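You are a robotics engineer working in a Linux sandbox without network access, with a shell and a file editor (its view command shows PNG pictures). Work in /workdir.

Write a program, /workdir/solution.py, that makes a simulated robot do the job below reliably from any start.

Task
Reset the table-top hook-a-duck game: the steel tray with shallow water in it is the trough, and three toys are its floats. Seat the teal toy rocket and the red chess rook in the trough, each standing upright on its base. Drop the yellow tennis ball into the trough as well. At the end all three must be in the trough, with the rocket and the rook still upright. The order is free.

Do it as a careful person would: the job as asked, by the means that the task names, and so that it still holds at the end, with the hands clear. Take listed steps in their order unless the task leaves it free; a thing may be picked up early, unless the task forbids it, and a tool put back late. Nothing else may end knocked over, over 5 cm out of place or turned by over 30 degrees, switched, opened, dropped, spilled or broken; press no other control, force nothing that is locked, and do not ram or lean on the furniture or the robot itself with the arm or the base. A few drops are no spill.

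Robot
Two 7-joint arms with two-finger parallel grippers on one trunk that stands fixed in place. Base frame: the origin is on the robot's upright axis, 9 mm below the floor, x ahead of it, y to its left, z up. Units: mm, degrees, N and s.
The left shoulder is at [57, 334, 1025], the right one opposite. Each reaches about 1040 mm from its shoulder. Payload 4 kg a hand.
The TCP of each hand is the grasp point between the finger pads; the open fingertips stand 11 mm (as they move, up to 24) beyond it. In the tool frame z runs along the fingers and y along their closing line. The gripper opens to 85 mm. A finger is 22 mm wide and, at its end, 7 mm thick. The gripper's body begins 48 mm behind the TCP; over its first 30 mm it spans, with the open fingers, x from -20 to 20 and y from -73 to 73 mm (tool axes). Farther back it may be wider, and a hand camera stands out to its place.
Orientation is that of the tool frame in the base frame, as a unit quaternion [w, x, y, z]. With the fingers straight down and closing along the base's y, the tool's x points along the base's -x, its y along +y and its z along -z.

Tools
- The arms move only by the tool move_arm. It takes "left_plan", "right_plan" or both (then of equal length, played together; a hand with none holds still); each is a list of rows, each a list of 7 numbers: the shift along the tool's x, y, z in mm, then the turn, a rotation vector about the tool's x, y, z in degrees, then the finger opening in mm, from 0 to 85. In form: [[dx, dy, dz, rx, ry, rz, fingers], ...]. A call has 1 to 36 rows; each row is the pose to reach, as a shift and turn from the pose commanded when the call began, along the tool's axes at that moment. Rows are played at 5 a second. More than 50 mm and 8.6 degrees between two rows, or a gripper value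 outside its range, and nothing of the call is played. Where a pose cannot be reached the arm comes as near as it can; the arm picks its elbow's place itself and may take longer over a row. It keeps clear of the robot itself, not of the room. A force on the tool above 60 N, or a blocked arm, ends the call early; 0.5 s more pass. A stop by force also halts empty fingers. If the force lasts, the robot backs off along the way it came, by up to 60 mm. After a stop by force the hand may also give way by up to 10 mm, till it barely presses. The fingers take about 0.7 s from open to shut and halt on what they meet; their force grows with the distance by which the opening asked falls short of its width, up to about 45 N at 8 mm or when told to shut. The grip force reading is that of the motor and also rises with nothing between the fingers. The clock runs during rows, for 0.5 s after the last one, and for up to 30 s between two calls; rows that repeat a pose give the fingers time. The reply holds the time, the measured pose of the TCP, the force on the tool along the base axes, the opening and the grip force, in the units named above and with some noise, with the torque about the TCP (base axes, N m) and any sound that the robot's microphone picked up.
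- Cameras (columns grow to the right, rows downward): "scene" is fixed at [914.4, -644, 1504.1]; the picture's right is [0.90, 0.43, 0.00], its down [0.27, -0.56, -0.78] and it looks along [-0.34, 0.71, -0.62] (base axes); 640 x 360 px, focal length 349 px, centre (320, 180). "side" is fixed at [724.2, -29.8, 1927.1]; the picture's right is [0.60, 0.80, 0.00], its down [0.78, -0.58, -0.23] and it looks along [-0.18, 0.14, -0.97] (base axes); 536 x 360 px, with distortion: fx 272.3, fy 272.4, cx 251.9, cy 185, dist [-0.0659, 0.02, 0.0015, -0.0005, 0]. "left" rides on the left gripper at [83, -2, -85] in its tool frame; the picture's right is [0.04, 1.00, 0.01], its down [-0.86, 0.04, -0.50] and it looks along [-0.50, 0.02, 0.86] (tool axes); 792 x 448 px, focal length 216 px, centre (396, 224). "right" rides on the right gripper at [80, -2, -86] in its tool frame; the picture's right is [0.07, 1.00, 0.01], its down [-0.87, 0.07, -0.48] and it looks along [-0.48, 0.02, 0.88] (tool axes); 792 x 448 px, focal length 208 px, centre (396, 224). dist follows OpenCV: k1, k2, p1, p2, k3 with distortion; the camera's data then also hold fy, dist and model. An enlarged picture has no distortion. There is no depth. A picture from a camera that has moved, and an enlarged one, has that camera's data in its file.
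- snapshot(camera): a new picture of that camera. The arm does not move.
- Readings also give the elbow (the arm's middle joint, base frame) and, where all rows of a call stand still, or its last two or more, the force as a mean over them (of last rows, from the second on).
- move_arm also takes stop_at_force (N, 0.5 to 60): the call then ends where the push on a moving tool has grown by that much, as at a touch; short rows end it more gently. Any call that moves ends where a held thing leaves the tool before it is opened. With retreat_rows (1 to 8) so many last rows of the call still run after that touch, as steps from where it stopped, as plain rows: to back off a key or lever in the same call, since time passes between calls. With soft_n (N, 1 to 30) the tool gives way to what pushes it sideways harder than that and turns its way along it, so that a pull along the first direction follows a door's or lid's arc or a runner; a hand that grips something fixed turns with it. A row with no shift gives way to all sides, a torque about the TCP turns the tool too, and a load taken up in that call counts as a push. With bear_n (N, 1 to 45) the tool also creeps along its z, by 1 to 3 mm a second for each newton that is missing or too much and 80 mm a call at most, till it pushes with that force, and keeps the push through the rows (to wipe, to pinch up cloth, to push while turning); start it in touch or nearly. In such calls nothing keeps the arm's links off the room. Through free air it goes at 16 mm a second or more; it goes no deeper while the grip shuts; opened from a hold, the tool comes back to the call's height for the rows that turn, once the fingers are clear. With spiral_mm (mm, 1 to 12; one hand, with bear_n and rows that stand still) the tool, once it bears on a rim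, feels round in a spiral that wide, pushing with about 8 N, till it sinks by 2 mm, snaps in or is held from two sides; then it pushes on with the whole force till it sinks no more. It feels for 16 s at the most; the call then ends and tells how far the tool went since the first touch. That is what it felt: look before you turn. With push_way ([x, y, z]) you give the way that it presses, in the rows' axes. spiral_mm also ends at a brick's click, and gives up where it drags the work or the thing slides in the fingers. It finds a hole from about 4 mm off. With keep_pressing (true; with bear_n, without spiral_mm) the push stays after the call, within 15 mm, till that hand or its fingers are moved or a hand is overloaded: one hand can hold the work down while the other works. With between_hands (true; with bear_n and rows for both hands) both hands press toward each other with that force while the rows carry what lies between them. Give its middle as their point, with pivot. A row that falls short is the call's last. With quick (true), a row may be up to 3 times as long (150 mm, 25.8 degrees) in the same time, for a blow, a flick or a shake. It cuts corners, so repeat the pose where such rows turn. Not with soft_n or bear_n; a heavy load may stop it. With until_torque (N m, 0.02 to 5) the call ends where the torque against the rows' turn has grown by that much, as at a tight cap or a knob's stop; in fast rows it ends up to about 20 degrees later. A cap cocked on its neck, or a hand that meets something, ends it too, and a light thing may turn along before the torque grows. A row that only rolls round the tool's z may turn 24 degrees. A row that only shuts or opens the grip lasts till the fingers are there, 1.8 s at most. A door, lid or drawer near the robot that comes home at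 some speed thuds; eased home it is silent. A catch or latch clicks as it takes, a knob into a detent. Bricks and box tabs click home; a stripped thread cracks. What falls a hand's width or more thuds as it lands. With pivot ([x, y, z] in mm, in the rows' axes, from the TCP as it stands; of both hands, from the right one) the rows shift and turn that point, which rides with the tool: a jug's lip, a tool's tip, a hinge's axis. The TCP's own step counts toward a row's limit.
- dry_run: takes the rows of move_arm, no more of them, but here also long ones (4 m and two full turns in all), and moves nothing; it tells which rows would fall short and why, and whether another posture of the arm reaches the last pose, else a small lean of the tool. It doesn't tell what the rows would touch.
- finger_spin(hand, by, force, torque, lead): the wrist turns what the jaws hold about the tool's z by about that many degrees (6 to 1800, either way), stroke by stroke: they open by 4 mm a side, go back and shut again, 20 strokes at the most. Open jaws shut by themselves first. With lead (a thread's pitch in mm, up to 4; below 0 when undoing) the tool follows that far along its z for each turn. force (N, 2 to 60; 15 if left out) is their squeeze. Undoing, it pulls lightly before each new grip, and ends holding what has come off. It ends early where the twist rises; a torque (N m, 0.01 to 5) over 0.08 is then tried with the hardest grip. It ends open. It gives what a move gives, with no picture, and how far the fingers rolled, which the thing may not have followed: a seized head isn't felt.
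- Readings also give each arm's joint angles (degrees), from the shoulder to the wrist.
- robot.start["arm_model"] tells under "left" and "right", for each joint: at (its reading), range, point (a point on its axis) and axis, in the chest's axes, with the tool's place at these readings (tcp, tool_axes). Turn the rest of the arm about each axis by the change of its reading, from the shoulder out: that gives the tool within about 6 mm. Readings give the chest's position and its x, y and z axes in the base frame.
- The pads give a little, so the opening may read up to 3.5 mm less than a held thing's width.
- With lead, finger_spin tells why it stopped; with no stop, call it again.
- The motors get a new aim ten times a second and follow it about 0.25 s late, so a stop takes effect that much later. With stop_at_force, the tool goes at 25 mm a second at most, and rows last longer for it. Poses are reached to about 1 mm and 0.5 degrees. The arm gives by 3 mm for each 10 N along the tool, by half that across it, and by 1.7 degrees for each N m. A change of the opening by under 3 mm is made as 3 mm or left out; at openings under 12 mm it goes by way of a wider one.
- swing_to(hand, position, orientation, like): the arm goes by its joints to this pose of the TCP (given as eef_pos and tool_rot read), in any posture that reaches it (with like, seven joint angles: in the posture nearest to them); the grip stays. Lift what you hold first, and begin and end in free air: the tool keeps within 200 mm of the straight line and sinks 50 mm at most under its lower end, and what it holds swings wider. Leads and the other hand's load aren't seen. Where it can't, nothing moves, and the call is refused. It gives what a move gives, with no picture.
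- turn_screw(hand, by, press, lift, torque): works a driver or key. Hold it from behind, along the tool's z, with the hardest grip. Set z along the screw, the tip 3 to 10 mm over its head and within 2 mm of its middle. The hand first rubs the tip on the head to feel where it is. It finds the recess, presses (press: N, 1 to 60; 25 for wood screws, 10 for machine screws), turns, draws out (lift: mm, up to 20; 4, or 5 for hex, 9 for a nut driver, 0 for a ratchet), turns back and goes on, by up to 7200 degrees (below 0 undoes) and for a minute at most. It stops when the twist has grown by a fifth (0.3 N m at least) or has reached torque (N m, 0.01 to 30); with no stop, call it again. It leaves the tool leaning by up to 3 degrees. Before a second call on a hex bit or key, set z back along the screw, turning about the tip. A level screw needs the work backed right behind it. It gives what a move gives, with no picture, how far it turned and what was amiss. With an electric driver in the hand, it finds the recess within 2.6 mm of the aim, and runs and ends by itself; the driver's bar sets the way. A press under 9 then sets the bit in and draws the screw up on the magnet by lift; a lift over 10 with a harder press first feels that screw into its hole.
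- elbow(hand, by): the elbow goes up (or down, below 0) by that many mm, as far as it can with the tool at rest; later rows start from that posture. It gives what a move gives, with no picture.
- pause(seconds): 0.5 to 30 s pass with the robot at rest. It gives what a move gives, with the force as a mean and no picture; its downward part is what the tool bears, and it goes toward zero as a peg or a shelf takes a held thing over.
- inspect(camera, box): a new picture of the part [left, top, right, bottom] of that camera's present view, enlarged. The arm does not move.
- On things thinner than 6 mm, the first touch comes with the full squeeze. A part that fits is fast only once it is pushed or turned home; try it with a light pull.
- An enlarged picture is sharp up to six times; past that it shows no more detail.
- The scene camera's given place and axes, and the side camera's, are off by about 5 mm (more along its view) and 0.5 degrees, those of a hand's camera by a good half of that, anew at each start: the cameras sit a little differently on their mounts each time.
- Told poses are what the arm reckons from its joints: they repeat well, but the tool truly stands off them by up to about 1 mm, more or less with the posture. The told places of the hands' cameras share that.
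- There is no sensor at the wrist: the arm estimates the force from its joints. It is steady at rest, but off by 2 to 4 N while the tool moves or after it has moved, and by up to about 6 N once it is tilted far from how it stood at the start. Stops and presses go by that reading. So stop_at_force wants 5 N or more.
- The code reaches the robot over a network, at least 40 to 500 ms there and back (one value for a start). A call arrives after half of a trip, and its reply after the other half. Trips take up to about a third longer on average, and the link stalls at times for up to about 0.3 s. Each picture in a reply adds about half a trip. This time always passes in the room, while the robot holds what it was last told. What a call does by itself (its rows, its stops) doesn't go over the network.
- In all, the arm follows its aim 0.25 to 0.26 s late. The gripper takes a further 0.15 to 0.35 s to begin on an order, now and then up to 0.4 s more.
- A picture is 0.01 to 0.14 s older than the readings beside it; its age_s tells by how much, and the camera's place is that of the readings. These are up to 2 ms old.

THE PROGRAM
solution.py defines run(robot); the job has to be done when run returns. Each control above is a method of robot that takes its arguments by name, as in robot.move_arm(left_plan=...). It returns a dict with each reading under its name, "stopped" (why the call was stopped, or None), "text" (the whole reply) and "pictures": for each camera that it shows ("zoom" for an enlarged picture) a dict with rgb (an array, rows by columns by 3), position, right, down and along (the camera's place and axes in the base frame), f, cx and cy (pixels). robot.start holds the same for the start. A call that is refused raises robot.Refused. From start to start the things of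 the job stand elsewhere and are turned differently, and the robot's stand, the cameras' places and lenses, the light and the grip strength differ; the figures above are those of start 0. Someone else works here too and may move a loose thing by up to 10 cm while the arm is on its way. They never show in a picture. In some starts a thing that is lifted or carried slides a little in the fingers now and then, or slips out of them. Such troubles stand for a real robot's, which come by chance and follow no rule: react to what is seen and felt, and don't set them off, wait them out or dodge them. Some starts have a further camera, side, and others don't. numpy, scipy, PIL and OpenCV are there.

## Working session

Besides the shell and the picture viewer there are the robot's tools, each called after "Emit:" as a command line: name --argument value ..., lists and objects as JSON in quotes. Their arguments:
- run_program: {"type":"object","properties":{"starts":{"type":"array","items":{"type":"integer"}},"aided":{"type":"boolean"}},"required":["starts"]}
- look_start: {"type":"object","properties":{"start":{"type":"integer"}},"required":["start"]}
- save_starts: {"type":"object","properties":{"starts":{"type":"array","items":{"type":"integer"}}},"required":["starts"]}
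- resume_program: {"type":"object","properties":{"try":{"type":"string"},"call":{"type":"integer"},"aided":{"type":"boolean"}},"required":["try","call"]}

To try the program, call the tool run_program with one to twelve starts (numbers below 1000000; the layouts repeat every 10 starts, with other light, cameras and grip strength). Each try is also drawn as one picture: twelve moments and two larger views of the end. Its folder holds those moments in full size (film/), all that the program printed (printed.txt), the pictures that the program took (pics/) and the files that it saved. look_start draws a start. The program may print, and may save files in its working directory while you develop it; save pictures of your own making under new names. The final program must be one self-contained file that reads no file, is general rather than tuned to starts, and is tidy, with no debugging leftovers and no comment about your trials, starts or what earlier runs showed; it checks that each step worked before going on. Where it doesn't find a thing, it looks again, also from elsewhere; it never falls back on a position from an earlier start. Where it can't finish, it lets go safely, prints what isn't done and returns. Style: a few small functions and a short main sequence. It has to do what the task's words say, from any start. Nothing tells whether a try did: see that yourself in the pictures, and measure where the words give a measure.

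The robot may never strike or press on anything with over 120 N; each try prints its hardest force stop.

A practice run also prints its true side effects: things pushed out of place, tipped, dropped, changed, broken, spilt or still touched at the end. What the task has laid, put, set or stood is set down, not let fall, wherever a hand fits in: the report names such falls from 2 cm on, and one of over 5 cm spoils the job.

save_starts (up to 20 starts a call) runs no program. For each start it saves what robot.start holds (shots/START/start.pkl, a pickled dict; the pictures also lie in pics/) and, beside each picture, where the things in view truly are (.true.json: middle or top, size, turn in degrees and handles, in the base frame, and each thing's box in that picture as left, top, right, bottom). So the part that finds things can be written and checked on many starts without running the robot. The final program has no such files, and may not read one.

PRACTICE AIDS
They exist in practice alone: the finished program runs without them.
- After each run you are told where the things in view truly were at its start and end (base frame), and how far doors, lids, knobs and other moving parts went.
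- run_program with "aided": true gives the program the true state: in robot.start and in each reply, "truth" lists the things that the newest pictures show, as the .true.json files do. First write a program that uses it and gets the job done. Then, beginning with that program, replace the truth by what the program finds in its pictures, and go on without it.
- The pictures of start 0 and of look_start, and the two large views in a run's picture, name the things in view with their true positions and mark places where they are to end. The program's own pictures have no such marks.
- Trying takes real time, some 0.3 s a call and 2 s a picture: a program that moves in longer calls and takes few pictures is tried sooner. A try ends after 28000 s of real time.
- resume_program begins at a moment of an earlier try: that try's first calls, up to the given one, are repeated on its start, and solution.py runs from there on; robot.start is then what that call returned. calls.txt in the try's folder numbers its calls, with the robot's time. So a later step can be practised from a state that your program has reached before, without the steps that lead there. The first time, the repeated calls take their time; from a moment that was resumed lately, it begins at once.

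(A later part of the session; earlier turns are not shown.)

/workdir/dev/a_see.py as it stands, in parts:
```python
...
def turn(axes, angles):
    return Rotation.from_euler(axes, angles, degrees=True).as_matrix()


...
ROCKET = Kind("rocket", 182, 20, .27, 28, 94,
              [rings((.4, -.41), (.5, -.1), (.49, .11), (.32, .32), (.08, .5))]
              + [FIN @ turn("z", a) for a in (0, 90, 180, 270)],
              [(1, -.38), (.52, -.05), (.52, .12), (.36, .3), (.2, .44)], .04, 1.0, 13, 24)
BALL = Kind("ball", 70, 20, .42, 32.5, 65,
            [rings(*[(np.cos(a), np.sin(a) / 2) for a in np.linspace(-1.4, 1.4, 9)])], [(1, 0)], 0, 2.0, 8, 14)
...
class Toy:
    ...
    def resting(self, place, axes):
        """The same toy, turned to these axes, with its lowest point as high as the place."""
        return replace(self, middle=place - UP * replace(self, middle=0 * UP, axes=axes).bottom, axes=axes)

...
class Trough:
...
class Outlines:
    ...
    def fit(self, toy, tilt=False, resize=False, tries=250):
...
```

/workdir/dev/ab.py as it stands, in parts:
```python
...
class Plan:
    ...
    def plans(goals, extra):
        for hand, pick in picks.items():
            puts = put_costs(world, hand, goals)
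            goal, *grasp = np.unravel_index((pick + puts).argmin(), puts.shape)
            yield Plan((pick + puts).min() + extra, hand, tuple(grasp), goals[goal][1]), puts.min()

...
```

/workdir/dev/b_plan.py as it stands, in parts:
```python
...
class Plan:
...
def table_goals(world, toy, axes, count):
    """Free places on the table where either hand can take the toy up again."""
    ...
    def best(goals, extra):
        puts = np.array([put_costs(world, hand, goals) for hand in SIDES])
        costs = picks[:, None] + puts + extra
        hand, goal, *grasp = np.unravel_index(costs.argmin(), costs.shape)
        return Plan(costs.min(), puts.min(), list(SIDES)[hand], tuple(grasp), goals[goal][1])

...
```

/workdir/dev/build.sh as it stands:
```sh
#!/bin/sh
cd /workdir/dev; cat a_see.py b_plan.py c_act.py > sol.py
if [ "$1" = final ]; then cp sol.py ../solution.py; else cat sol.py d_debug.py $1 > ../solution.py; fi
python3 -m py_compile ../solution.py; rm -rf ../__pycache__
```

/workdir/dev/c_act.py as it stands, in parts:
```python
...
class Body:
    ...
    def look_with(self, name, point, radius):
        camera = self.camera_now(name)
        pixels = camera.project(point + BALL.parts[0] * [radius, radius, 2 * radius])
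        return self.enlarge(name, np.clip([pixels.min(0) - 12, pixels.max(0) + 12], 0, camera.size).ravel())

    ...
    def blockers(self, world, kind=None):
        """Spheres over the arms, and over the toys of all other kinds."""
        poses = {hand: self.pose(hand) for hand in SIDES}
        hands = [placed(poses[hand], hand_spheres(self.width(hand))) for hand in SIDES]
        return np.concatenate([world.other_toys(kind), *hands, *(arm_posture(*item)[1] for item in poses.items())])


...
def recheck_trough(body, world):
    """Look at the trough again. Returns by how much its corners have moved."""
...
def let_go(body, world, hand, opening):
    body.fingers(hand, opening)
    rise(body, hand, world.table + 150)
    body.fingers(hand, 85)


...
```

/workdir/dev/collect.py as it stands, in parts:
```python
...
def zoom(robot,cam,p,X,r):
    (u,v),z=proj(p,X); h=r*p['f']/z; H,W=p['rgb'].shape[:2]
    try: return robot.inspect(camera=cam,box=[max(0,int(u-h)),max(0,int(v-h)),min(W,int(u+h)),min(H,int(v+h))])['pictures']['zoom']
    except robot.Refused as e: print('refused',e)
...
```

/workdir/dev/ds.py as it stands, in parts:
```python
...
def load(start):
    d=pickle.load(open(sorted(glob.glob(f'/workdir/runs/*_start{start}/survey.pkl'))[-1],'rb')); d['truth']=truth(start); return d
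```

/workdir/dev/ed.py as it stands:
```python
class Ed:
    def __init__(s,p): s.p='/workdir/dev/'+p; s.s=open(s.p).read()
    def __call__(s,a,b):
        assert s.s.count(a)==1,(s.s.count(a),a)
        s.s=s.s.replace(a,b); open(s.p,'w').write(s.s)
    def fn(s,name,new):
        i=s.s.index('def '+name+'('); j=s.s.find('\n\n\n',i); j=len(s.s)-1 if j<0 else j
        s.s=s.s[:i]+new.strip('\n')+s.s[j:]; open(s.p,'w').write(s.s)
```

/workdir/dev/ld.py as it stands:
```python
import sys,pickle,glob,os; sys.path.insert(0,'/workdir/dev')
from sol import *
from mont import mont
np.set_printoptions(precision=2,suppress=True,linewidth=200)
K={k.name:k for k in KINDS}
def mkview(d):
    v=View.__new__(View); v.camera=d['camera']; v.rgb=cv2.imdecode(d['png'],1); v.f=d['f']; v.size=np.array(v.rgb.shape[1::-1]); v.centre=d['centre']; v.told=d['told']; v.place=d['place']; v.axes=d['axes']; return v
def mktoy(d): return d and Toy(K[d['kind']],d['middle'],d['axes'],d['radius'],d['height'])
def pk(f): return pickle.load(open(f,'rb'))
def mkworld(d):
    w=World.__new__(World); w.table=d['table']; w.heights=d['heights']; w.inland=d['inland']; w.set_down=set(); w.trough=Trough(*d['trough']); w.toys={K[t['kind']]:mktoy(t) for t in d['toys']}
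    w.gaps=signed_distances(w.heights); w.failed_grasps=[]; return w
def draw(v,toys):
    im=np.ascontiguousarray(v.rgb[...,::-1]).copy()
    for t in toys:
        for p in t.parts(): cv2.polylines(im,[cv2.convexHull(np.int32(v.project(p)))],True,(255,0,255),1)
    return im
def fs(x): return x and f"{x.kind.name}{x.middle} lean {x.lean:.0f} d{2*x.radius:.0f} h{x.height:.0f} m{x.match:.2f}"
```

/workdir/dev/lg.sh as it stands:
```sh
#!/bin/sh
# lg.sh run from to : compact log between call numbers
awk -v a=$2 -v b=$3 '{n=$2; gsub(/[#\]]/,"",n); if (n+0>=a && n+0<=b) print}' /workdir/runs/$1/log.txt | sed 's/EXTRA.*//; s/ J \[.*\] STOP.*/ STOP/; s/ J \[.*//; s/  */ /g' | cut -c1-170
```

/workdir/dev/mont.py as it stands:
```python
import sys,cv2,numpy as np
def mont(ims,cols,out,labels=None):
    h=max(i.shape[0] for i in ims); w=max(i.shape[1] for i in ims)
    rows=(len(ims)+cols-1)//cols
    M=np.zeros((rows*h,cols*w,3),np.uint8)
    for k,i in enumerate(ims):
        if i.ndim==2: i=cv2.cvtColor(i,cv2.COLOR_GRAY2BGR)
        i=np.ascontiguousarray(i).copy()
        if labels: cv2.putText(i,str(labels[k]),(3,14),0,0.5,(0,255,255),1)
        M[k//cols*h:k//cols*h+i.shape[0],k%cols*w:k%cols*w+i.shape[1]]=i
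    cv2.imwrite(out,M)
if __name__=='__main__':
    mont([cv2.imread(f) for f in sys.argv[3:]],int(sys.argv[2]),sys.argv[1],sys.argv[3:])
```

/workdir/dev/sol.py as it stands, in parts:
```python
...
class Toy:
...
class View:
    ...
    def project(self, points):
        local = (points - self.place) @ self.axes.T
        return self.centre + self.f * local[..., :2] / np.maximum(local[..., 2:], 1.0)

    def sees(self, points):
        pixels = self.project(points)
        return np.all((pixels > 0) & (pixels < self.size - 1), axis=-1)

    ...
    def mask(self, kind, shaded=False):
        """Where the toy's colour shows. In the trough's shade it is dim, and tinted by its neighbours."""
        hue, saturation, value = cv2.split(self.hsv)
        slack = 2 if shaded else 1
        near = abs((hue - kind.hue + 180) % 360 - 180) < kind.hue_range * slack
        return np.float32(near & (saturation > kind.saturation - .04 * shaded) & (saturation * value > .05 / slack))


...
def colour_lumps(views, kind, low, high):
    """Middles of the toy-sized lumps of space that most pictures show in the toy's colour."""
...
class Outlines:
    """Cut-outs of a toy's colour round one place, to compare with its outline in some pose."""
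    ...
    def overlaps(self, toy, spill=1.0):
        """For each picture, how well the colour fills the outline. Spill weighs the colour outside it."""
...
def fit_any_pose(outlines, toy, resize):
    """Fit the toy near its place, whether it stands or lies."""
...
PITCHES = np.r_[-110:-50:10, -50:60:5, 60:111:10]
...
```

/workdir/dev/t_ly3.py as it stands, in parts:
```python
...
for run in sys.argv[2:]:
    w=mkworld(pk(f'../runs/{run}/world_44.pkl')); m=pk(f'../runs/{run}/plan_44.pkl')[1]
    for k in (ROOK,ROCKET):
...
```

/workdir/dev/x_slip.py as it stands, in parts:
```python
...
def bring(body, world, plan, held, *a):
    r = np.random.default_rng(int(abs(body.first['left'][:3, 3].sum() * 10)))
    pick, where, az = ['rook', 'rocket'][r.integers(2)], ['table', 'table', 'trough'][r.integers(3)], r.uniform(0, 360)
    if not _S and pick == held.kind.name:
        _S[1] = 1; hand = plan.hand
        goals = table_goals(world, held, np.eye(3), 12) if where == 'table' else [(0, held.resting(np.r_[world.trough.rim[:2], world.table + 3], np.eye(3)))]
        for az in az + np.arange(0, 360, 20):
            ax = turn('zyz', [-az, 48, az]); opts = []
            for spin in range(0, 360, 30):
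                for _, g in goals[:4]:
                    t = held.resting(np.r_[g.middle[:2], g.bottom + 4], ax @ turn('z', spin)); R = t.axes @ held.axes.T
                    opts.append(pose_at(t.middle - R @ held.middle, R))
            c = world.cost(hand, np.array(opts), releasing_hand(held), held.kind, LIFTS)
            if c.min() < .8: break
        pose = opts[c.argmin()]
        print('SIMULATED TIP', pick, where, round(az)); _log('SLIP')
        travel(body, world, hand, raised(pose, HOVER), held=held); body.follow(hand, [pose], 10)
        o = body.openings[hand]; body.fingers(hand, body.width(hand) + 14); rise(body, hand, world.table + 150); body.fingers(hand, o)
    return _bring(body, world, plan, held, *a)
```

```bash
cd /workdir/dev && ./lg.sh 013_start81 55 400 | grep -E 'find|world' | cut -c1-250; ls ../runs/013_start81; echo; ./lg.sh 013_start84 120 330 | grep -vE ' route |mv (left|right) \[[0-9.]+, -?[0-9.]+, 12[01]' | cut -c1-150
```

```text
[240 #109] find None
[240 #109] find rocket[639.2 257.7 707.4] lean 1 head 86 d48 h78 m0.90
[240 #109] find ball[ 872.6 -159.8 703.5] lean 0 head 0 d70 h70 m0.95
[240 #109] world table 668.2 trough[682.8 52. 728.8] yaw 107.4 [145.8 117.2] m0.49 rocket[639.2 257.7 707.4] lean 0 head 0 d48 h78 m0.90 | ball[ 872.6 -159.8 703.5] lean 
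[346 #150] find None
[346 #150] find rocket[639.3 257.7 707.2] lean 1 head 81 d48 h78 m0.90
[346 #150] find ball[ 872.6 -159.9 703.4] lean 0 head 0 d70 h70 m0.95
[346 #150] world table 668.2 trough[682.8 52.1 728.8] yaw 107.4 [145.8 117.2] m0.50 rocket[639.3 257.7 707.2] lean 0 head 0 d48 h78 m0.90 | ball[ 872.6 -159.9 703.4] lean
[454 #191] find None
[454 #191] find rocket[639.4 257.7 707.4] lean 1 head 111 d48 h78 m0.90
[454 #191] find ball[ 872.6 -160. 703.5] lean 0 head 0 d70 h70 m0.95
[454 #191] world table 668.2 trough[682.9 52.1 728.8] yaw 107.4 [145.8 117.2] m0.49 rocket[639.4 257.7 707.4] lean 0 head 0 d48 h78 m0.90 | ball[ 872.6 -160. 703.5] lean 
[561 #233] find None
[561 #233] find rocket[639.3 257.7 707.4] lean 1 head 92 d48 h78 m0.90
[561 #233] find ball[ 872.7 -159.9 703.4] lean 0 head 0 d70 h70 m0.95
[561 #233] world table 668.2 trough[683. 52.1 728.8] yaw 107.4 [145.8 117.2] m0.50 rocket[639.3 257.7 707.4] lean 0 head 0 d48 h78 m0.90 | ball[ 872.7 -159.9 703.4] lean 
[796 #347] find None
[796 #347] find rocket[673.3 10.3 715.3] lean 1 head -112 d52 h83 m0.86
[796 #347] find ball[676. 68.1 704. ] lean 0 head 0 d64 h64 m0.92
[796 #347] world table 668.2 trough[683.2 52. 728.8] yaw 107.3 [145.8 117.2] m0.52 rocket[673.3 10.3 715.3] lean 0 head 0 d52 h83 m0.86 | ball[676. 68.1 704. ] lean 0 hea
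[897 #388] find None
[897 #388] find rocket[673.3 10.3 715.5] lean 1 head -78 d52 h83 m0.86
[897 #388] find ball[676.1 68.1 703.8] lean 0 head 0 d64 h64 m0.92
[897 #388] world table 668.2 trough[683.1 52. 728.8] yaw 107.3 [145.8 117.2] m0.53 rocket[673.3 10.3 715.5] lean 0 head 0 d52 h83 m0.86 | ball[676.1 68.1 703.8] lean 0 he
calls.txt
film
film.png
find_109.pkl
find_150.pkl
find_191.pkl
find_233.pkl
find_347.pkl
find_388.pkl
follow_109.pkl
follow_150.pkl
follow_191.pkl
follow_233.pkl
follow_250.pkl
follow_264.pkl
follow_287.pkl
follow_301.pkl
follow_347.pkl
follow_388.pkl
follow_68.pkl
heights_109.png
heights_150.png
heights_191.png
heights_233.png
heights_347.png
heights_388.png
heights_44.png
log.txt
pics
plan_233.pkl
plan_268.pkl
plan_44.pkl
printed.txt
solution.py
views_109.pkl
views_150.pkl
views_191.pkl
views_233.pkl
views_347.pkl
views_388.pkl
views_44.pkl
world_109.pkl
world_150.pkl
world_191.pkl
world_233.pkl
world_347.pkl
world_388.pkl
world_44.pkl

[240 #131] find rook[614.9 199.4 761.5] lean 93 head 117 d34 h56 m0.90
[240 #131] find rocket[767.7 273.1 786.8] lean 0 head -146 d55 h92 m0.92
[240 #131] find ball[ 915.5 -153.9 782.3] lean 0 head 0 d75 h75 m0.96
[240 #131] world table 742.2 trough[624. 176.3 812.3] yaw 80.0 [161.5 130. ] m0.49 rook[614.9 199.4 761.5] lean 93 head 117 d34 h56 m0.90 | rocket[767
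[240 #131] plan rook left cost 4.25 pitch -90 yaw 15.0 goal [610. 0. 758.9] lean 97
[240 #132] swing right [440.0, -540.4, 1210.1] w 85.3 F [0.0, -1.0, -4.5]
[273 #133] mv left [615.1, 200.2, 870.3] w 85.3 F [0.2, -2.4, 1.0]
[278 #137] recheck 1.6 rook[614.4 200.7 761. ] lean 92 head 117 d34 h56 m0.92 TRUE [([617.0, 200.0, 762.0], 94)]
[278 #138] mv left [615.2, 200.1, 871.1] w 38.9 F [0.5, -2.0, 0.8]
[282 #139] mv left [615.6, 201.4, 860.1] w 38.9 F [0.7, -1.9, 2.1]
[284 #140] mv left [615.3, 202.3, 775.3] w 38.9 F [0.3, -1.8, 2.6]
[288 #142] mv left [615.5, 202.3, 775.7] w 32.4 F [0.9, -1.2, 2.2]
[290 #143] mv left [615.5, 202.3, 775.7] w 32.4 F [1.0, -0.9, 2.5]
[292 #144] mv left [614.9, 202.1, 877.8] w 32.4 F [0.0, -1.0, -0.1]
[294 #144] put inf [604.9 -5.4 771.2] [ 22.8 -20.6 -28. ]
[294 #145] mv left [614.8, 202.3, 881.4] w 32.4 F [0.8, -0.9, 1.7]
[296 #145] put inf [604.9 -5.4 771.2] [ 22.8 -20.6 -28. ]
[296 #145] put inf [604.9 -5.4 771.2] [ 22.8 -20.6 -28. ]
[296 #145] put inf [604.9 -5.4 771.2] [ 22.8 -20.6 -28. ]
[296 #146] mv left [615.4, 202.4, 775.4] w 32.4 F [-0.2, 0.0, 2.2] STOP
[302 #147] mv left [615.4, 202.4, 775.3] w 44.6 F [-0.1, -0.5, 1.7]
[304 #148] mv left [614.6, 202.7, 892.5] w 44.6 F [0.7, -0.5, 0.0]
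[307 #149] mv left [614.7, 202.5, 892.3] w 85.3 F [0.9, -0.6, -0.1]
[309 #153] recheck 1.2 trough[623.8 177.4 812.3] yaw 80.0 [161.5 130. ] m0.40 TRUE [([626.0, 178.0, 778.0], 0)]
[315 #155] swing left [439.9, 540.5, 1210.0] w 85.3 F [-0.3, -1.9, 2.3]
[375 #195] find rook[613. 200.9 761.4] lean 93 head 113 d34 h56 m0.91
[375 #195] find rocket[767.6 273.1 787.5] lean 0 head -140 d55 h92 m0.93
[375 #195] find ball[ 915.4 -153.7 782.6] lean 0 head 0 d75 h75 m0.95
[375 #195] world table 742.2 trough[624. 176.4 812.3] yaw 80.0 [161.5 130. ] m0.50 rook[613. 200.9 761.4] lean 93 head 113 d34 h56 m0.91 | rocket[767.
[375 #195] plan rook left cost 5.75 pitch -90 yaw -165.0 goal [610. 0. 758.9] lean 97
[375 #196] mv left [618.7, 203.5, 874.3] w 85.3 F [-0.3, -0.3, -0.2]
[409 #200] recheck 0.5 rook[612.8 201.3 761.3] lean 94 head 113 d34 h56 m0.93 TRUE [([615.0, 201.0, 762.0], 94)]
[409 #201] mv left [618.5, 203.4, 874.2] w 38.9 F [-1.1, -0.4, -0.8]
[413 #202] mv left [615.0, 202.9, 863.9] w 38.9 F [0.6, -1.3, 1.4]
[415 #203] mv left [617.6, 203.4, 794.6] w 39.2 F [0.9, 0.3, 1.1] STOP
[419 #204] mv left [616.4, 203.5, 794.7] w 38.9 F [0.5, 1.4, 0.0]
[421 #205] mv left [616.8, 203.3, 892.6] w 38.9 F [-0.1, -3.6, 0.9]
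[423 #206] mv left [616.7, 203.2, 892.3] w 85.3 F [-0.1, -3.9, 1.0]
[425 #206] plan rook left cost 6.13 pitch -100 yaw 172.5 goal [610. -30. 758.9] lean 97
[425 #207] mv left [613.2, 201.2, 869.1] w 85.3 F [2.1, -2.5, 0.8]
[430 #211] recheck 8.0 rook[605.6 199.1 761.3] lean 93 head 114 d34 h56 m0.92 TRUE [([607.0, 198.0, 762.0], 94)]
[430 #212] mv left [613.4, 200.8, 869.3] w 38.5 F [2.7, -2.1, 0.5]
[434 #213] mv left [606.0, 197.7, 858.7] w 38.5 F [0.3, 1.6, 1.8]
[436 #214] mv left [606.4, 198.6, 773.8] w 38.5 F [1.9, 0.0, 2.2]
[440 #216] mv left [606.4, 198.5, 774.1] w 32.4 F [1.1, 0.0, 2.4]
[442 #217] mv left [606.4, 198.5, 774.1] w 32.4 F [1.1, 0.4, 2.4]
[444 #218] mv left [606.6, 198.8, 877.8] w 32.4 F [0.8, -0.8, -1.5]
[446 #218] put inf [614. 6.4 768.8] [-29.6 22.6 -35.6]
[446 #219] mv left [606.3, 198.6, 881.6] w 32.4 F [1.6, -1.3, -1.0]
[448 #219] put inf [614. 6.4 768.8] [-29.6 22.6 -35.6]
[448 #219] put inf [614. 6.4 768.8] [-29.6 22.6 -35.6]
[448 #219] put inf [614. 6.4 768.8] [-29.6 22.6 -35.6]
[448 #220] mv left [605.2, 198.7, 774.1] w 32.4 F [0.8, -0.5, 2.9] STOP
[455 #221] mv left [605.3, 198.6, 774.2] w 44.6 F [1.5, -0.7, 2.5]
[456 #222] mv left [606.2, 198.6, 892.7] w 44.6 F [-0.7, 0.2, 1.2]
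[459 #223] mv left [606.0, 198.4, 892.4] w 85.0 F [-0.7, 0.2, 1.1]
[461 #227] recheck 12.1 trough[613.3 175.7 812.3] yaw 80.9 [161.5 130. ] m0.39 TRUE [([615.0, 176.0, 778.0], 0)]
[469 #229] swing left [439.9, 540.1, 1209.8] w 85.0 F [-0.8, -2.4, 2.7]
[531 #269] find rook[600.5 198.6 761.4] lean 92 head 115 d34 h56 m0.91
[531 #269] find rocket[767.7 273. 787.4] lean 0 head -167 d55 h92 m0.92
[531 #269] find ball[ 915.6 -153.7 782.4] lean 0 head 0 d75 h75 m0.96
[531 #269] world table 742.2 trough[613.5 174.3 812.3] yaw 80.9 [161.5 130. ] m0.50 rook[600.5 198.6 761.4] lean 92 head 115 d34 h56 m0.91 | rocket[76
[531 #269] plan rook left cost 3.56 pitch -100 yaw 150.0 goal [610. 0. 758.9] lean 97
[531 #270] swing right [440.1, -540.3, 1210.2] w 85.3 F [0.9, 1.0, -2.9]
[565 #271] mv left [603.0, 198.2, 871.6] w 85.0 F [-0.1, -1.1, 0.7]
[569 #275] recheck 1.2 rook[600.2 199.5 761.1] lean 94 head 115 d34 h56 m0.92 TRUE [([602.0, 199.0, 762.0], 94)]
[569 #276] mv left [603.0, 198.6, 871.9] w 38.9 F [0.5, -0.6, 0.8]
[573 #277] mv left [603.0, 199.7, 861.9] w 38.9 F [0.9, -0.9, -0.1]
[575 #278] mv left [603.4, 199.1, 777.3] w 38.9 F [0.2, -1.2, 2.7]
[580 #280] mv left [603.4, 199.3, 777.1] w 31.3 F [1.4, -0.7, 3.1]
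[582 #281] mv left [603.3, 199.3, 777.1] w 31.3 F [1.0, -0.8, 3.6]
[583 #282] mv left [603.2, 198.8, 877.9] w 31.3 F [2.0, -0.7, 1.0]
[586 #282] put 0.03 [612.5 3.3 774.7] [-11.2 9.8 -32.4]
[586 #283] mv left [612.3, 2.6, 867.9] w 31.3 F [0.3, -0.7, 0.5]
[589 #287] recheck 1.8 trough[612.6 174.1 812.3] yaw 81.3 [161.5 130. ] m0.34 TRUE [([614.0, 175.0, 778.0], 0)]
[589 #291] in_hand same rook[609.8 -0.7 852. ] lean 97 head 150 d34 h56 m0.92 TRUE [([611.0, 0.0, 853.0], 99)]
[589 #291] put 0.03 [612.5 3.3 774.7] [-11.2 9.8 -32.4]
[589 #292] mv left [612.9, 3.9, 870.2] w 31.3 F [0.1, -1.6, 0.5]
[594 #293] mv left [612.7, 3.8, 785.5] w 31.3 F [0.2, -1.6, 1.8]
[599 #294] mv left [611.9, 2.9, 775.2] w 31.3 F [1.4, -1.7, 1.1] STOP
[602 #295] mv left [612.1, 2.9, 775.2] w 43.6 F [1.2, -1.8, 1.1]
[603 #296] mv left [612.3, 3.6, 892.8] w 43.6 F [-0.4, -0.4, 0.6]
[606 #297] mv left [612.2, 3.6, 892.5] w 85.0 F [-0.3, -0.6, 0.8]
[608 #301] recheck 1.1 trough[612.4 173.8 812.3] yaw 80.9 [161.5 130. ] m0.34 TRUE [([614.0, 175.0, 778.0], 0)]
[608 #305] recheck 3.9 rook[609.2 -1.1 756.8] lean 93 head 150 d34 h57 m0.94 TRUE [([611.0, -1.0, 758.0], 94)]
[608 #305] plan rook right cost 1.34 pitch 50 yaw -52.5 goal [610. 0. 770.5] lean 0
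[620 #307] swing left [440.2, 540.2, 1210.0] w 85.0 F [-0.7, -0.9, 2.0]
[624 #308] mv right [588.6, 9.9, 864.8] w 85.3 F [-0.4, 0.9, -1.5]
[632 #312] recheck 2.0 rook[610. -1.4 758.5] lean 94 head 150 d34 h56 m0.94 TRUE [([611.0, -1.0, 758.0], 94)]
[632 #313] mv right [588.6, 9.8, 864.9] w 51.1 F [0.0, 0.6, -1.2]
[636 #314] mv right [589.9, 9.6, 856.1] w 51.1 F [0.3, -0.2, -3.2]
[637 #315] mv right [588.8, 9.0, 772.2] w 51.1 F [-0.9, -0.7, -1.7]
[642 #317] mv right [588.9, 8.9, 772.3] w 29.2 F [-0.8, -0.7, -2.0]
[644 #318] mv right [588.9, 8.9, 772.3] w 29.2 F [-0.9, -0.7, -1.9]
[646 #319] mv right [589.5, 9.3, 877.2] w 29.2 F [0.1, -1.7, -2.8]
[648 #319] put 0.27 [632.1 -17.1 793. ] [-42.6 -26.1 -58.5]
[648 #320] mv right [632.2, -17.6, 887.8] w 29.2 F [1.9, -1.8, -2.4]
[655 #323] recheck 0.7 trough[612.8 173.9 812.3] yaw 81.1 [161.5 130. ] m0.38 TRUE [([614.0, 175.0, 778.0], 0)]
[655 #327] in_hand same rook[640.1 -30.4 865. ] lean 0 head -84 d34 h56 m0.94 TRUE [([640.0, -31.0, 864.0], 1)]
[655 #327] put 0.27 [632.1 -17.1 793. ] [-42.6 -26.1 -58.5]
[655 #328] mv right [632.1, -17.2, 888.1] w 29.2 F [1.7, -1.9, -2.4]
[660 #329] mv right [632.4, -17.4, 804.4] w 29.2 F [-0.5, 0.4, -0.1]
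[665 #330] mv right [632.1, -16.2, 795.7] w 29.2 F [-0.2, -0.3, 0.4] STOP
```

```bash
cd /workdir/dev && cat > t_f.py <<'E'
from ld import *
run,n,name=sys.argv[1:4]
V=[mkview(d) for d in pk(f'../runs/{run}/views_{n}.pkl')]
w=mkworld(pk(f'../runs/{run}/world_44.pkl')); k=K[name]; known=w.toys[k]
print(fs(known))
fits=[]
for m in colour_lumps(V,k,w.table-60,w.table+120):
    t=Toy(k,m,np.eye(3),known.radius,known.height); o=Outlines(V,t,w.trough); f=fit_any_pose(o,t,False); print(m,fs(f),np.sort(o.overlaps(f)).round(2)); fits.append(f)
p=np.array(eval(sys.argv[4]),float)
ims=[]
for v in V:
    if v.sees(p):
        u=v.project(p).astype(int); r=int(70*v.f/np.linalg.norm(p-v.place))
        im=draw(v,fits); mk=np.repeat(np.uint8(v.mask(k)*255)[...,None],3,2)
        ims+= [cv2.resize(cv2.getRectSubPix(x,(2*r,2*r),(float(u[0]),float(u[1]))),(160,160)) for x in (im,mk)]
while len(ims)%8: ims.append(0*ims[0])
cv2.imwrite('/tmp/o.png',np.vstack([np.hstack(ims[i:i+8]) for i in range(0,len(ims),8)]))
E
python3 t_f.py 013_start81 109 rook 628,-151,680; ./lg.sh 013_start89 165 240 | grep -vE ' route |mv (left|right) \[[0-9.]+, -?[0-9.]+, 12[01]' | cut -c1-150
```

```text
rook[570.71 -70.46 691.57] lean 0 d26 h47 m0.00
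[ 620.   -160.    680.16] rook[ 627.25 -152.07  680.61] lean 95 d26 h47 m0.88 [0.79 0.79 0.8  0.81 0.81 0.82 0.82 0.83 0.85 0.86 0.87 0.87 0.87 0.87 0.88 0.88 0.89 0.89 0.89]
[976.     0.   720.16] rook[970.12  -0.23 725.57] lean 34 d26 h47 m0.66 [0.03 0.06 0.08 0.36 0.36 0.36 0.38 0.39 0.49 0.51 0.51 0.52 0.53 0.54 0.59 0.61 0.61 0.7  0.77 0.78]
[ 976.   -284.    784.16] rook[ 980.86 -269.29  810.59] lean 22 d26 h47 m0.48 [0.21 0.25 0.29 0.31 0.32 0.32 0.34 0.34 0.35 0.36 0.36 0.37 0.39 0.42 0.42 0.45 0.56 0.78]
[788.   284.   752.16] rook[795.34 280.37 785.72] lean 21 d26 h47 m0.43 [0.05 0.21 0.23 0.25 0.25 0.25 0.26 0.28 0.29 0.31 0.31 0.34 0.35 0.38 0.41 0.51 0.59]
[780.   284.   704.16] rook[793.85 282.42 751.85] lean 38 d26 h47 m0.48 [0.   0.3  0.35 0.37 0.37 0.39 0.43 0.44 0.44 0.45 0.45 0.46 0.46 0.46 0.51 0.53]
[784.   280.   668.16] rook[786.68 283.21 725.  ] lean 20 d26 h47 m0.57 [0.08 0.16 0.21 0.3  0.31 0.33 0.37 0.4  0.47 0.47 0.49 0.49 0.58 0.59 0.62 0.64]
[301 #165] mv right [634.8, 62.8, 783.5] w 84.7 F [1.6, 0.4, 0.5]
[305 #169] recheck 2.2 rocket[638.9 60.1 672.6] lean 100 head 166 d51 h86 m0.89 TRUE [([638.0, 63.0, 675.0], 98)]
[305 #170] mv right [634.9, 62.6, 784.3] w 36.4 F [0.5, 0.1, -0.1]
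[307 #171] mv right [634.7, 62.0, 772.7] w 36.4 F [0.9, 0.7, -0.3]
[309 #172] mv right [634.4, 62.5, 688.2] w 36.4 F [-0.7, 0.3, 0.4]
[313 #174] mv right [634.5, 62.6, 688.2] w 36.4 F [-0.9, 0.2, 0.7]
[315 #175] mv right [634.7, 63.0, 803.8] w 36.4 F [0.9, -0.8, 0.9]
[317 #176] mv right [634.5, 62.7, 802.9] w 85.3 F [0.2, 1.1, 0.4]
[319 #176] plan rocket right cost 3.13 pitch -80 yaw 45.0 goal [670. -90. 667.7] lean 97
[319 #177] mv right [635.1, 61.3, 783.4] w 85.3 F [1.2, 0.8, -0.1]
[328 #181] recheck 2.7 rocket[636.8 61. 671.7] lean 99 head 165 d51 h86 m0.92 TRUE [([638.0, 63.0, 675.0], 98)]
[328 #182] mv right [635.0, 61.4, 783.4] w 36.4 F [1.0, 0.7, -0.2]
[331 #183] mv right [632.9, 62.7, 771.4] w 36.4 F [1.7, 1.5, 1.1]
[332 #184] mv right [632.7, 62.7, 687.4] w 36.4 F [0.1, -0.9, 1.3]
[336 #186] mv right [632.4, 63.3, 688.3] w 28.6 F [0.6, 0.8, 3.4]
[339 #187] mv right [632.3, 63.0, 688.2] w 28.6 F [0.5, -0.2, 2.0]
[340 #188] mv right [633.2, 62.2, 788.1] w 28.6 F [1.4, 1.0, 1.0]
[342 #188] put 0.16 [666.6 -89.1 683.7] [ -4.3 -16.6 -15. ]
[342 #189] mv right [666.0, -88.2, 779.0] w 28.6 F [0.3, 0.3, -0.8]
[345 #193] recheck 3.3 trough[635.3 65.2 714.8] yaw 4.4 [144.1 115.8] m0.32 TRUE [([635.0, 68.0, 689.0], 0)]
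[345 #197] in_hand CHANGED [ 2.5 -0. -2.2] 4.7 rocket[671. -89.6 765.9] lean 92 head 165 d51 h86 m0.91 TRUE [([670.0, -89.0, 765.0], 95)]
[345 #197] put 0.23 [664. -88.1 680.4] [ -6.7 -20.8 -18. ]
[345 #198] mv right [663.5, -89.0, 774.9] w 28.6 F [0.5, 0.6, -0.3]
[348 #199] mv right [664.7, -86.8, 691.9] w 28.6 F [0.7, 0.5, 0.2]
[353 #200] mv right [664.4, -87.8, 684.5] w 28.6 F [0.4, 0.2, 0.4] STOP
[355 #201] mv right [664.6, -87.8, 684.6] w 40.5 F [1.1, 0.6, 0.6]
[357 #202] mv right [663.9, -87.1, 803.2] w 40.5 F [0.7, 1.0, -0.3]
[359 #203] mv right [664.0, -87.3, 803.3] w 84.7 F [0.6, 1.1, -0.3]
[361 #207] recheck 0.7 trough[635. 64.9 714.8] yaw 4.5 [144.1 115.8] m0.30 TRUE [([635.0, 68.0, 689.0], 0)]
[361 #211] recheck 2.0 rook[665.5 102.1 683.6] lean 0 head 0 d30 h53 m0.87 TRUE [([667.0, 103.0, 686.0], 0)]
[361 #215] recheck 3.1 rocket[670.1 -90.2 669.2] lean 97 head 161 d52 h88 m0.91 TRUE [([671.0, -89.0, 672.0], 99)]
[361 #215] plan rocket right cost 0.78 pitch 55 yaw -127.5 goal [668.2 46.6 700.1] lean 0
[361 #216] mv right [659.1, -84.9, 778.6] w 84.7 F [0.9, 3.2, 0.6]
[371 #220] recheck 5.6 rocket[672.7 -92.2 669.8] lean 98 head 164 d51 h84 m0.93 TRUE [([671.0, -89.0, 672.0], 99)]
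[371 #221] mv right [658.8, -85.0, 777.6] w 50.0 F [0.4, 3.0, 0.9]
[374 #222] mv right [661.9, -87.0, 769.3] w 50.0 F [2.5, 2.0, 1.3]
[375 #223] mv right [661.6, -87.4, 684.5] w 50.0 F [0.2, 3.2, 1.4]
[380 #225] mv right [661.6, -87.4, 684.6] w 50.0 F [0.3, 3.1, 1.4]
[381 #226] mv right [662.1, -87.2, 802.8] w 50.0 F [0.7, 3.1, 1.8]
[383 #227] mv right [662.1, -87.2, 802.8] w 84.7 F [0.6, 3.1, 1.7]
[385 #227] plan rocket left cost 0.87 pitch -45 yaw 22.5 goal [668.2 46.6 698.1] lean 0
[393 #229] mv left [658.2, -92.9, 782.1] w 85.3 F [-0.1, -1.8, -1.2]
[399 #233] recheck 3.3 rocket[671.6 -91.3 667.3] lean 97 head 162 d53 h84 m0.91 TRUE [([671.0, -89.0, 672.0], 99)]
[399 #234] mv left [657.6, -91.8, 781.1] w 50.3 F [0.8, -1.6, -1.1]
[402 #235] mv left [658.2, -90.6, 767.0] w 50.3 F [-0.3, -2.3, -1.7]
[403 #236] mv left [657.8, -93.5, 687.3] w 50.3 F [-1.9, -3.8, 3.6]
[408 #238] mv left [658.1, -91.6, 686.5] w 27.9 F [-1.6, -2.5, 5.2]
[410 #239] mv left [658.1, -91.5, 686.5] w 27.9 F [-1.5, -2.7, -0.6]
[411 #240] mv left [658.2, -91.0, 783.9] w 27.5 F [0.8, -0.5, -2.3]
[414 #240] put 1.18 [664.6 67.8 708.5] [-41.9 -15.3 109.9]
```

View /tmp/o.png

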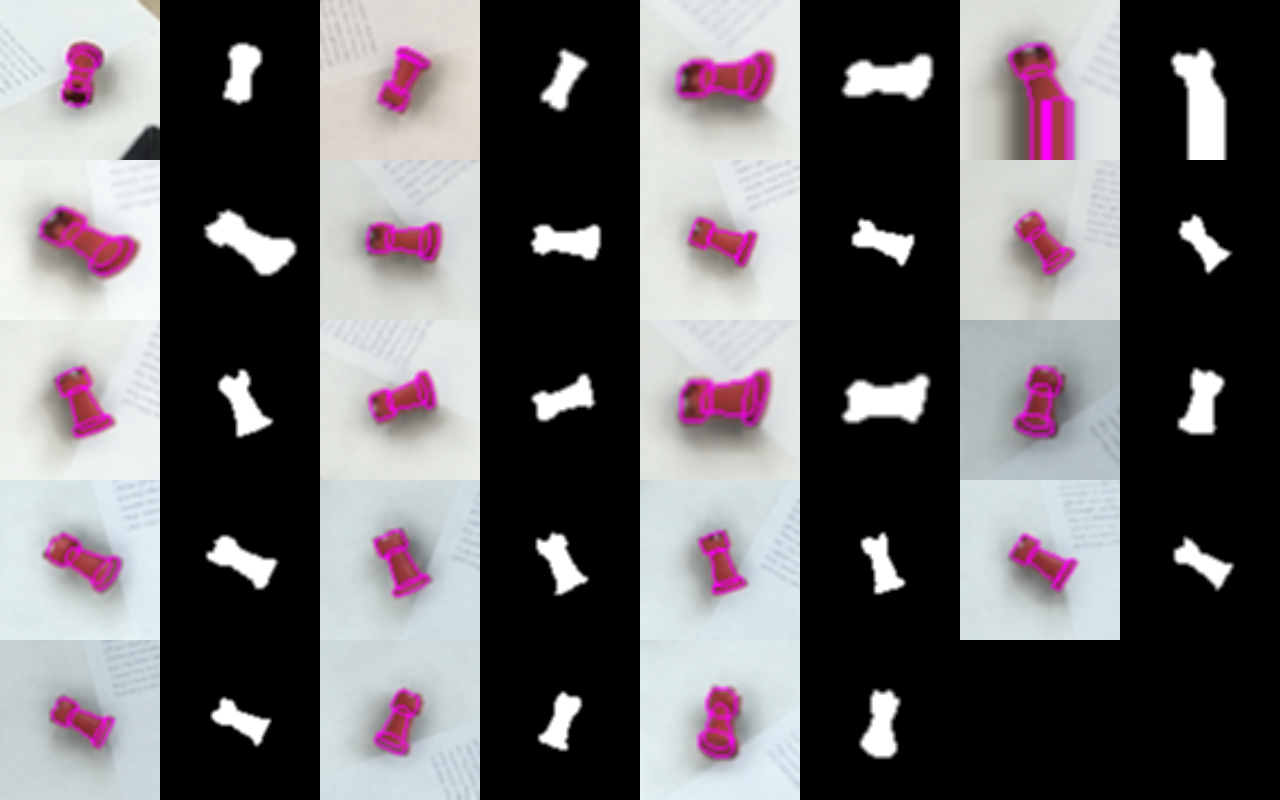

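```bash
cd /workdir/dev && ./lg.sh 013_start81 40 70 | grep -vE ' route |mv (left|right) \[[0-9.]+, -?[0-9.]+, 12[01]' | cut -c1-170; ./lg.sh 013_start81 233 310 | grep -E 'recheck|in_hand' | cut -c1-170; python3 - <<'E'
import json,glob
for f in sorted(glob.glob('/workdir/runs/013_start81/pics/000*true.json'))[:1]:
    for t in json.load(open(f)):
        if isinstance(t,dict) and any(k in t['name'] for k in('rook','rocket')): print(t)
E
ls ../runs/013_start81/pics | head -5; sed -n 168,176p ../runs/013_start89/calls.txt | cut -c1-150
```

```text
[84 #44] world table 668.2 trough[682.9 52.1 728.8] yaw 107.4 [145.8 117.2] m0.49 rook[570.7 -70.5 691.6] lean 0 head 0 d26 h47 m0.93 | rocket[639.2 257.7 707.6] lean 0 h
[84 #44] plan rook left cost 0.48 pitch 15 yaw -52.5 goal [720.4 21. 694.6] lean 0
[84 #45] mv left [570.1, -70.0, 809.4] w 85.1 F [-1.5, 0.9, -0.2]
[121 #49] recheck 3.6 rook[570.8 -70.3 693.4] lean 0 head 0 d30 h53 m0.93 TRUE [([571.0, -70.0, 692.0], 0)]
[121 #50] mv left [570.0, -70.0, 809.6] w 48.4 F [-1.7, 1.0, 0.2]
[126 #51] mv left [568.0, -70.1, 802.8] w 48.4 F [-0.3, 1.2, 0.9]
[128 #52] mv left [568.2, -69.9, 717.5] w 48.4 F [-0.8, 0.2, -1.1]
[133 #54] mv left [568.4, -70.0, 718.1] w 27.5 F [-0.8, 0.7, -1.3]
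[136 #55] mv left [568.4, -70.0, 718.1] w 27.5 F [-0.7, 0.8, -1.3]
[137 #56] mv left [568.8, -70.3, 813.0] w 27.5 F [-0.9, 1.6, -2.3]
[140 #56] SLIP
[140 #57] mv left [619.6, -134.8, 813.5] w 27.5 F [-0.6, 1.4, 0.2]
[143 #58] mv left [618.8, -136.2, 718.0] w 27.5 F [1.3, -0.1, -0.2]
[147 #59] mv left [618.8, -136.2, 718.4] w 41.2 F [1.1, -0.1, -0.1]
[149 #60] mv left [619.0, -136.4, 818.6] w 41.2 F [1.9, 0.1, -1.5]
[152 #61] mv left [619.1, -136.5, 818.1] w 19.3 F [1.7, 0.8, -1.0]
[154 #62] mv left [619.1, -136.5, 818.2] w 0.0 F [1.7, 0.8, -1.1]
[156 #63] mv left [619.1, -136.5, 818.2] w 0.0 F [1.7, 0.8, -1.1]
[157 #64] mv left [619.1, -136.5, 818.2] w 12.1 F [1.7, 0.9, -1.1]
[159 #65] mv left [619.1, -136.5, 818.2] w 85.1 F [1.8, 0.8, -1.1]
[162 #68] recheck 2.4 trough[680.8 51.6 728.8] yaw 107.6 [145.8 117.2] m0.29 TRUE [([683.0, 53.0, 698.0], 0)]
[596 #238] recheck 3.6 rocket[639.2 257.3 708.4] lean 0 head 0 d52 h83 m0.90 TRUE [([639.0, 258.0, 709.0], 0)]
[619 #250] recheck 1.5 trough[682.1 51.7 728.8] yaw 107.8 [145.8 117.2] m0.36 TRUE [([683.0, 53.0, 698.0], 0)]
[619 #254] in_hand same rocket[673.2 11.6 807. ] lean 0 head -107 d52 h83 m0.90 TRUE [([673.0, 13.0, 807.0], 0)]
[642 #264] recheck 0.8 trough[682.3 51.8 728.8] yaw 107.4 [145.8 117.2] m0.39 TRUE [([683.0, 53.0, 698.0], 0)]
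[642 #268] recheck 1.3 rocket[673.5 11. 713.7] lean 0 head 0 d52 h83 m0.90 TRUE [([673.0, 12.0, 712.0], 0)]
[663 #275] recheck 0.5 ball[ 872.7 -159.5 703.7] lean 0 head 0 d64 h64 m0.96 TRUE [([873.0, -159.0, 702.0], 0)]
[687 #287] recheck 1.2 trough[683.4 52.2 728.8] yaw 107.4 [145.8 117.2] m0.30 TRUE [([683.0, 53.0, 698.0], 0)]
[687 #291] in_hand CHANGED [-7.4 0. 3.3] 0.0 ball[678.3 70.8 792.2] lean 15 head 60 d64 h64 m0.94 TRUE [([679.0, 73.0, 794.0], 14)]
[713 #301] recheck 0.6 trough[683. 51.8 728.8] yaw 107.3 [145.8 117.2] m0.39 TRUE [([683.0, 53.0, 698.0], 0)]
000_left.json
000_left.png
000_right.json
000_right.png
000_scene.json
168 305.1 s inspect
169 305.2 s inspect
170 307.2 s move_arm
171 308.8 s move_arm
172 313.3 s move_arm
173 313.4 s inspect
174 314.6 s move_arm
175 317.0 s move_arm
176 318.8 s move_arm
```

```bash
cd /workdir/dev && ls ../runs/013_start89/pics | grep -E '^(17[23]|22[34])'; python3 - <<'E'
import cv2,glob,numpy as np
fs=sorted(glob.glob('/workdir/runs/013_start89/pics/*zoom.png'))
print(len(fs),fs[-1])
calls=[l.split() for l in open('/workdir/runs/013_start89/calls.txt')]
ins=[int(c[0]) for c in calls if c[-1]=='inspect']
print(len(ins))
ims=[cv2.imread(fs[ins.index(n)]) for n in (173,185,224,237)]
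cv2.imwrite('/tmp/o.png',np.vstack([np.hstack([cv2.resize(i,(594,336)) for i in ims[j:j+2]]) for j in (0,2)]))
E
```

```text
172_zoom.json
172_zoom.png
223_zoom.json
223_zoom.png
224_zoom.json
224_zoom.png
172 /workdir/runs/013_start89/pics/347_zoom.png
172
```

View /tmp/o.png

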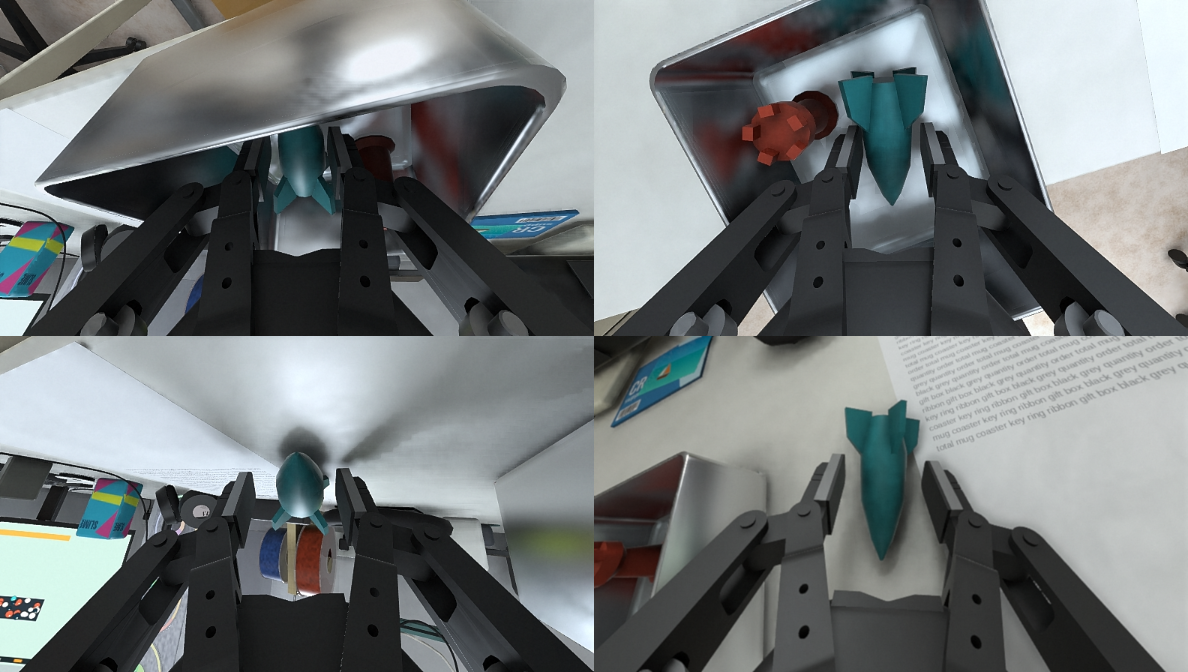

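```bash
cd /workdir/dev && python3 - <<'E'
from ed import Ed
e=Ed('b_plan.py')
e("""            for roll in (45, 135, 225, 315):
                head_to_robot = turn("zyz", [roll, 97, 180])
                plans.append(best(table_goals(world, toy, head_to_robot, 4), later + 1.2))""",
"""            head_to_robot = turn("z", 180 - np.degrees(np.arctan2(toy.axes[1, 2], toy.axes[0, 2])))
            plans.append(best(table_goals(world, toy, head_to_robot @ toy.axes), later + 1.2))""")
e("def table_goals(world, toy, axes, count):","def table_goals(world, toy, axes):")
e("""toy.resting(places[i], axes)) for i in np.argsort(costs)[:count]]""","""toy.resting(places[i], axes)) for i in np.argsort(costs)[:12]]""")
e("table_goals(world, toy, np.eye(3), 12)","table_goals(world, toy, np.eye(3))")
e=Ed('c_act.py')
e("plan.goal.axes, 12)","plan.goal.axes)")
e("""    view = [body.look_with(hand, toy.middle, 75)]
    if Outlines(view, toy, world.trough, body.blockers(world, toy.kind)).overlaps(toy, spill=0).sum() < .65:
""","""    outlines = Outlines([body.look_with(hand, toy.middle, 75)], toy, world.trough, body.blockers(world, toy.kind))
    if outlines.overlaps(toy, spill=0).sum() < (.65 if toy.lean < 30 else .35):
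""")
e=Ed('a_see.py')
e("(11 if self.cramped","(13 if self.cramped")
e("""    fits = [fit_any_pose(Outlines(views, toy, trough, blockers), toy, not known) for toy in toys]""",
  """    fits = [fit_any_pose(Outlines(views, toy, trough, blockers), toy, .1 if known else .2) for toy in toys]""")
e("""    def fit(self, toy, tilt=False, resize=False, tries=250):
        solid = toy.kind is not BALL
        steps = np.array([4, 4, 4, 20 * (toy.kind is ROCKET), *[10 * (tilt and solid)] * 2, .06 * resize,
                          .06 * (resize and solid)])
""","""    def fit(self, toy, tilt=False, resize=0.0, tries=250):
        \"\"\"Shift and turn the toy to fit. Outside the trough its size may change by this share.\"\"\"
        shaped, growth = toy.kind is not BALL, .06 * (resize > 0 and not self.shaded)
        steps = np.array([4, 4, 4, 20 * (toy.kind is ROCKET), *[10 * (tilt and shaped)] * 2, growth, growth * shaped])
""")
e("full[6] + full[7]], -.2, .2)","full[6] + full[7]], -resize, resize)")
e=Ed('c_act.py')
e("resize=not inside, tries=500","resize=.2, tries=500")
E
sed -i 's/table_goals(world, held, np.eye(3), 12)/table_goals(world, held, np.eye(3))/' x_slip.py
./build.sh x_slip.py
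cat > t_fp.py <<'E'
from ld import *
for run in sys.argv[1:]:
    f=sorted(glob.glob(f'{run}/views_*.pkl'),key=lambda s:int(s.split('_')[-1][:-4]))
    if not f: continue
    V=[mkview(d) for d in pk(f[0])]; d=pk(f[0].replace('views','world')); tr=Trough(*d['trough']); out=run[-11:]
    for td in d['toys']:
        kn=mktoy(td); k=kn.kind; good=[0]; bad=[0]
        for m in colour_lumps(V,k,d['table']-60,d['table']+120):
            t=Toy(k,m,np.eye(3),kn.radius*1.08,kn.height*1.08); ft=fit_any_pose(Outlines(V,t,tr),t,.1)
            (good if np.linalg.norm(ft.middle-kn.middle)<40 else bad).append(ft.match)
        out+=f' {k.name} {max(good):.2f}/{max(bad):.2f}'
    print(out,flush=True)
E
(python3 t_fp.py ../runs/010* > /tmp/a.txt & python3 t_fp.py ../runs/011_start{58,62,70,75} ../runs/013* > /tmp/b.txt; wait); cat /tmp/a.txt /tmp/b.txt
```

```text
010_start58 rook 0.93/0.66 rocket 0.91/0.70 ball 0.95/0.44
010_start60 rook 0.93/0.68 rocket 0.92/0.70 ball 0.95/0.00
010_start61 rook 0.94/0.71 rocket 0.91/0.72 ball 0.95/0.00
010_start62 rook 0.94/0.64 ball 0.96/0.00
010_start63 rook 0.94/0.66 rocket 0.91/0.60 ball 0.96/0.00
010_start64 rook 0.95/0.68 rocket 0.93/0.73 ball 0.95/0.38
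010_start65 rook 0.92/0.63 rocket 0.90/0.62 ball 0.95/0.37
010_start66 rook 0.94/0.72 rocket 0.91/0.54 ball 0.95/0.33
010_start67 rook 0.94/0.77 rocket 0.94/0.82 ball 0.94/0.40
010_start69 rook 0.91/0.60 rocket 0.89/0.62 ball 0.96/0.46
011_start58 rook 0.93/0.66 rocket 0.90/0.63 ball 0.95/0.44
011_start62 rook 0.94/0.63 rocket 0.82/0.59 ball 0.96/0.00
011_start70 rook 0.93/0.65 rocket 0.92/0.55 ball 0.95/0.00
011_start75 rook 0.95/0.65 rocket 0.91/0.70 ball 0.96/0.29
013_start80 rook 0.94/0.67 rocket 0.93/0.59 ball 0.95/0.00
013_start81 rook 0.93/0.68 rocket 0.90/0.68 ball 0.95/0.36
013_start83 rook 0.94/0.70 rocket 0.92/0.57 ball 0.95/0.00
013_start84 rook 0.95/0.73 rocket 0.93/0.68 ball 0.96/0.38
013_start88 rook 0.94/0.62 rocket 0.90/0.61 ball 0.96/0.43
013_start89 rook 0.88/0.59 rocket 0.88/0.72 ball 0.93/0.33
```

```bash
cd /workdir/dev && python3 - <<'E'
from ed import Ed
e=Ed('c_act.py')
e("""        let_go(body, world, plan.hand, toy.opening)
        raise
""","""        let_go(body, world, plan.hand, toy.opening)
        recheck_trough(body, world)
        raise
""")
E
./build.sh x_slip.py; grep -n "resize" sol.py
```

```text
332:def fit_trough(views, guess, blockers=NO_SPHERES, resize=False):
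337:        small = cv2.resize(view.grey, None, fx=shrink, fy=shrink, interpolation=cv2.INTER_AREA)
357:    x, match = climb(score, np.full(6 if resize else 3, 2.0), 400)
363:    trough = max((fit_trough(views, guess, resize=True) for guess in guesses), key=lambda t: t.match)
430:            drawn = cv2.resize(drawn, mask.shape, interpolation=cv2.INTER_AREA) * seen / 255
435:    def fit(self, toy, tilt=False, resize=0.0, tries=250):
437:        shaped, growth = toy.kind is not BALL, .06 * (resize > 0 and not self.shaded)
443:            wider, taller = 1 + np.clip([full[6], full[6] + full[7]], -resize, resize)
457:def fit_any_pose(outlines, toy, resize):
463:    return max((outlines.fit(t, True, resize, 500) for t in rough[:3]), key=lambda t: t.match - .06 * (t.lean > 135))
1022:    toy = Outlines(views, old, world.trough, blockers).fit(old, tilt=True, resize=.2, tries=500)
```

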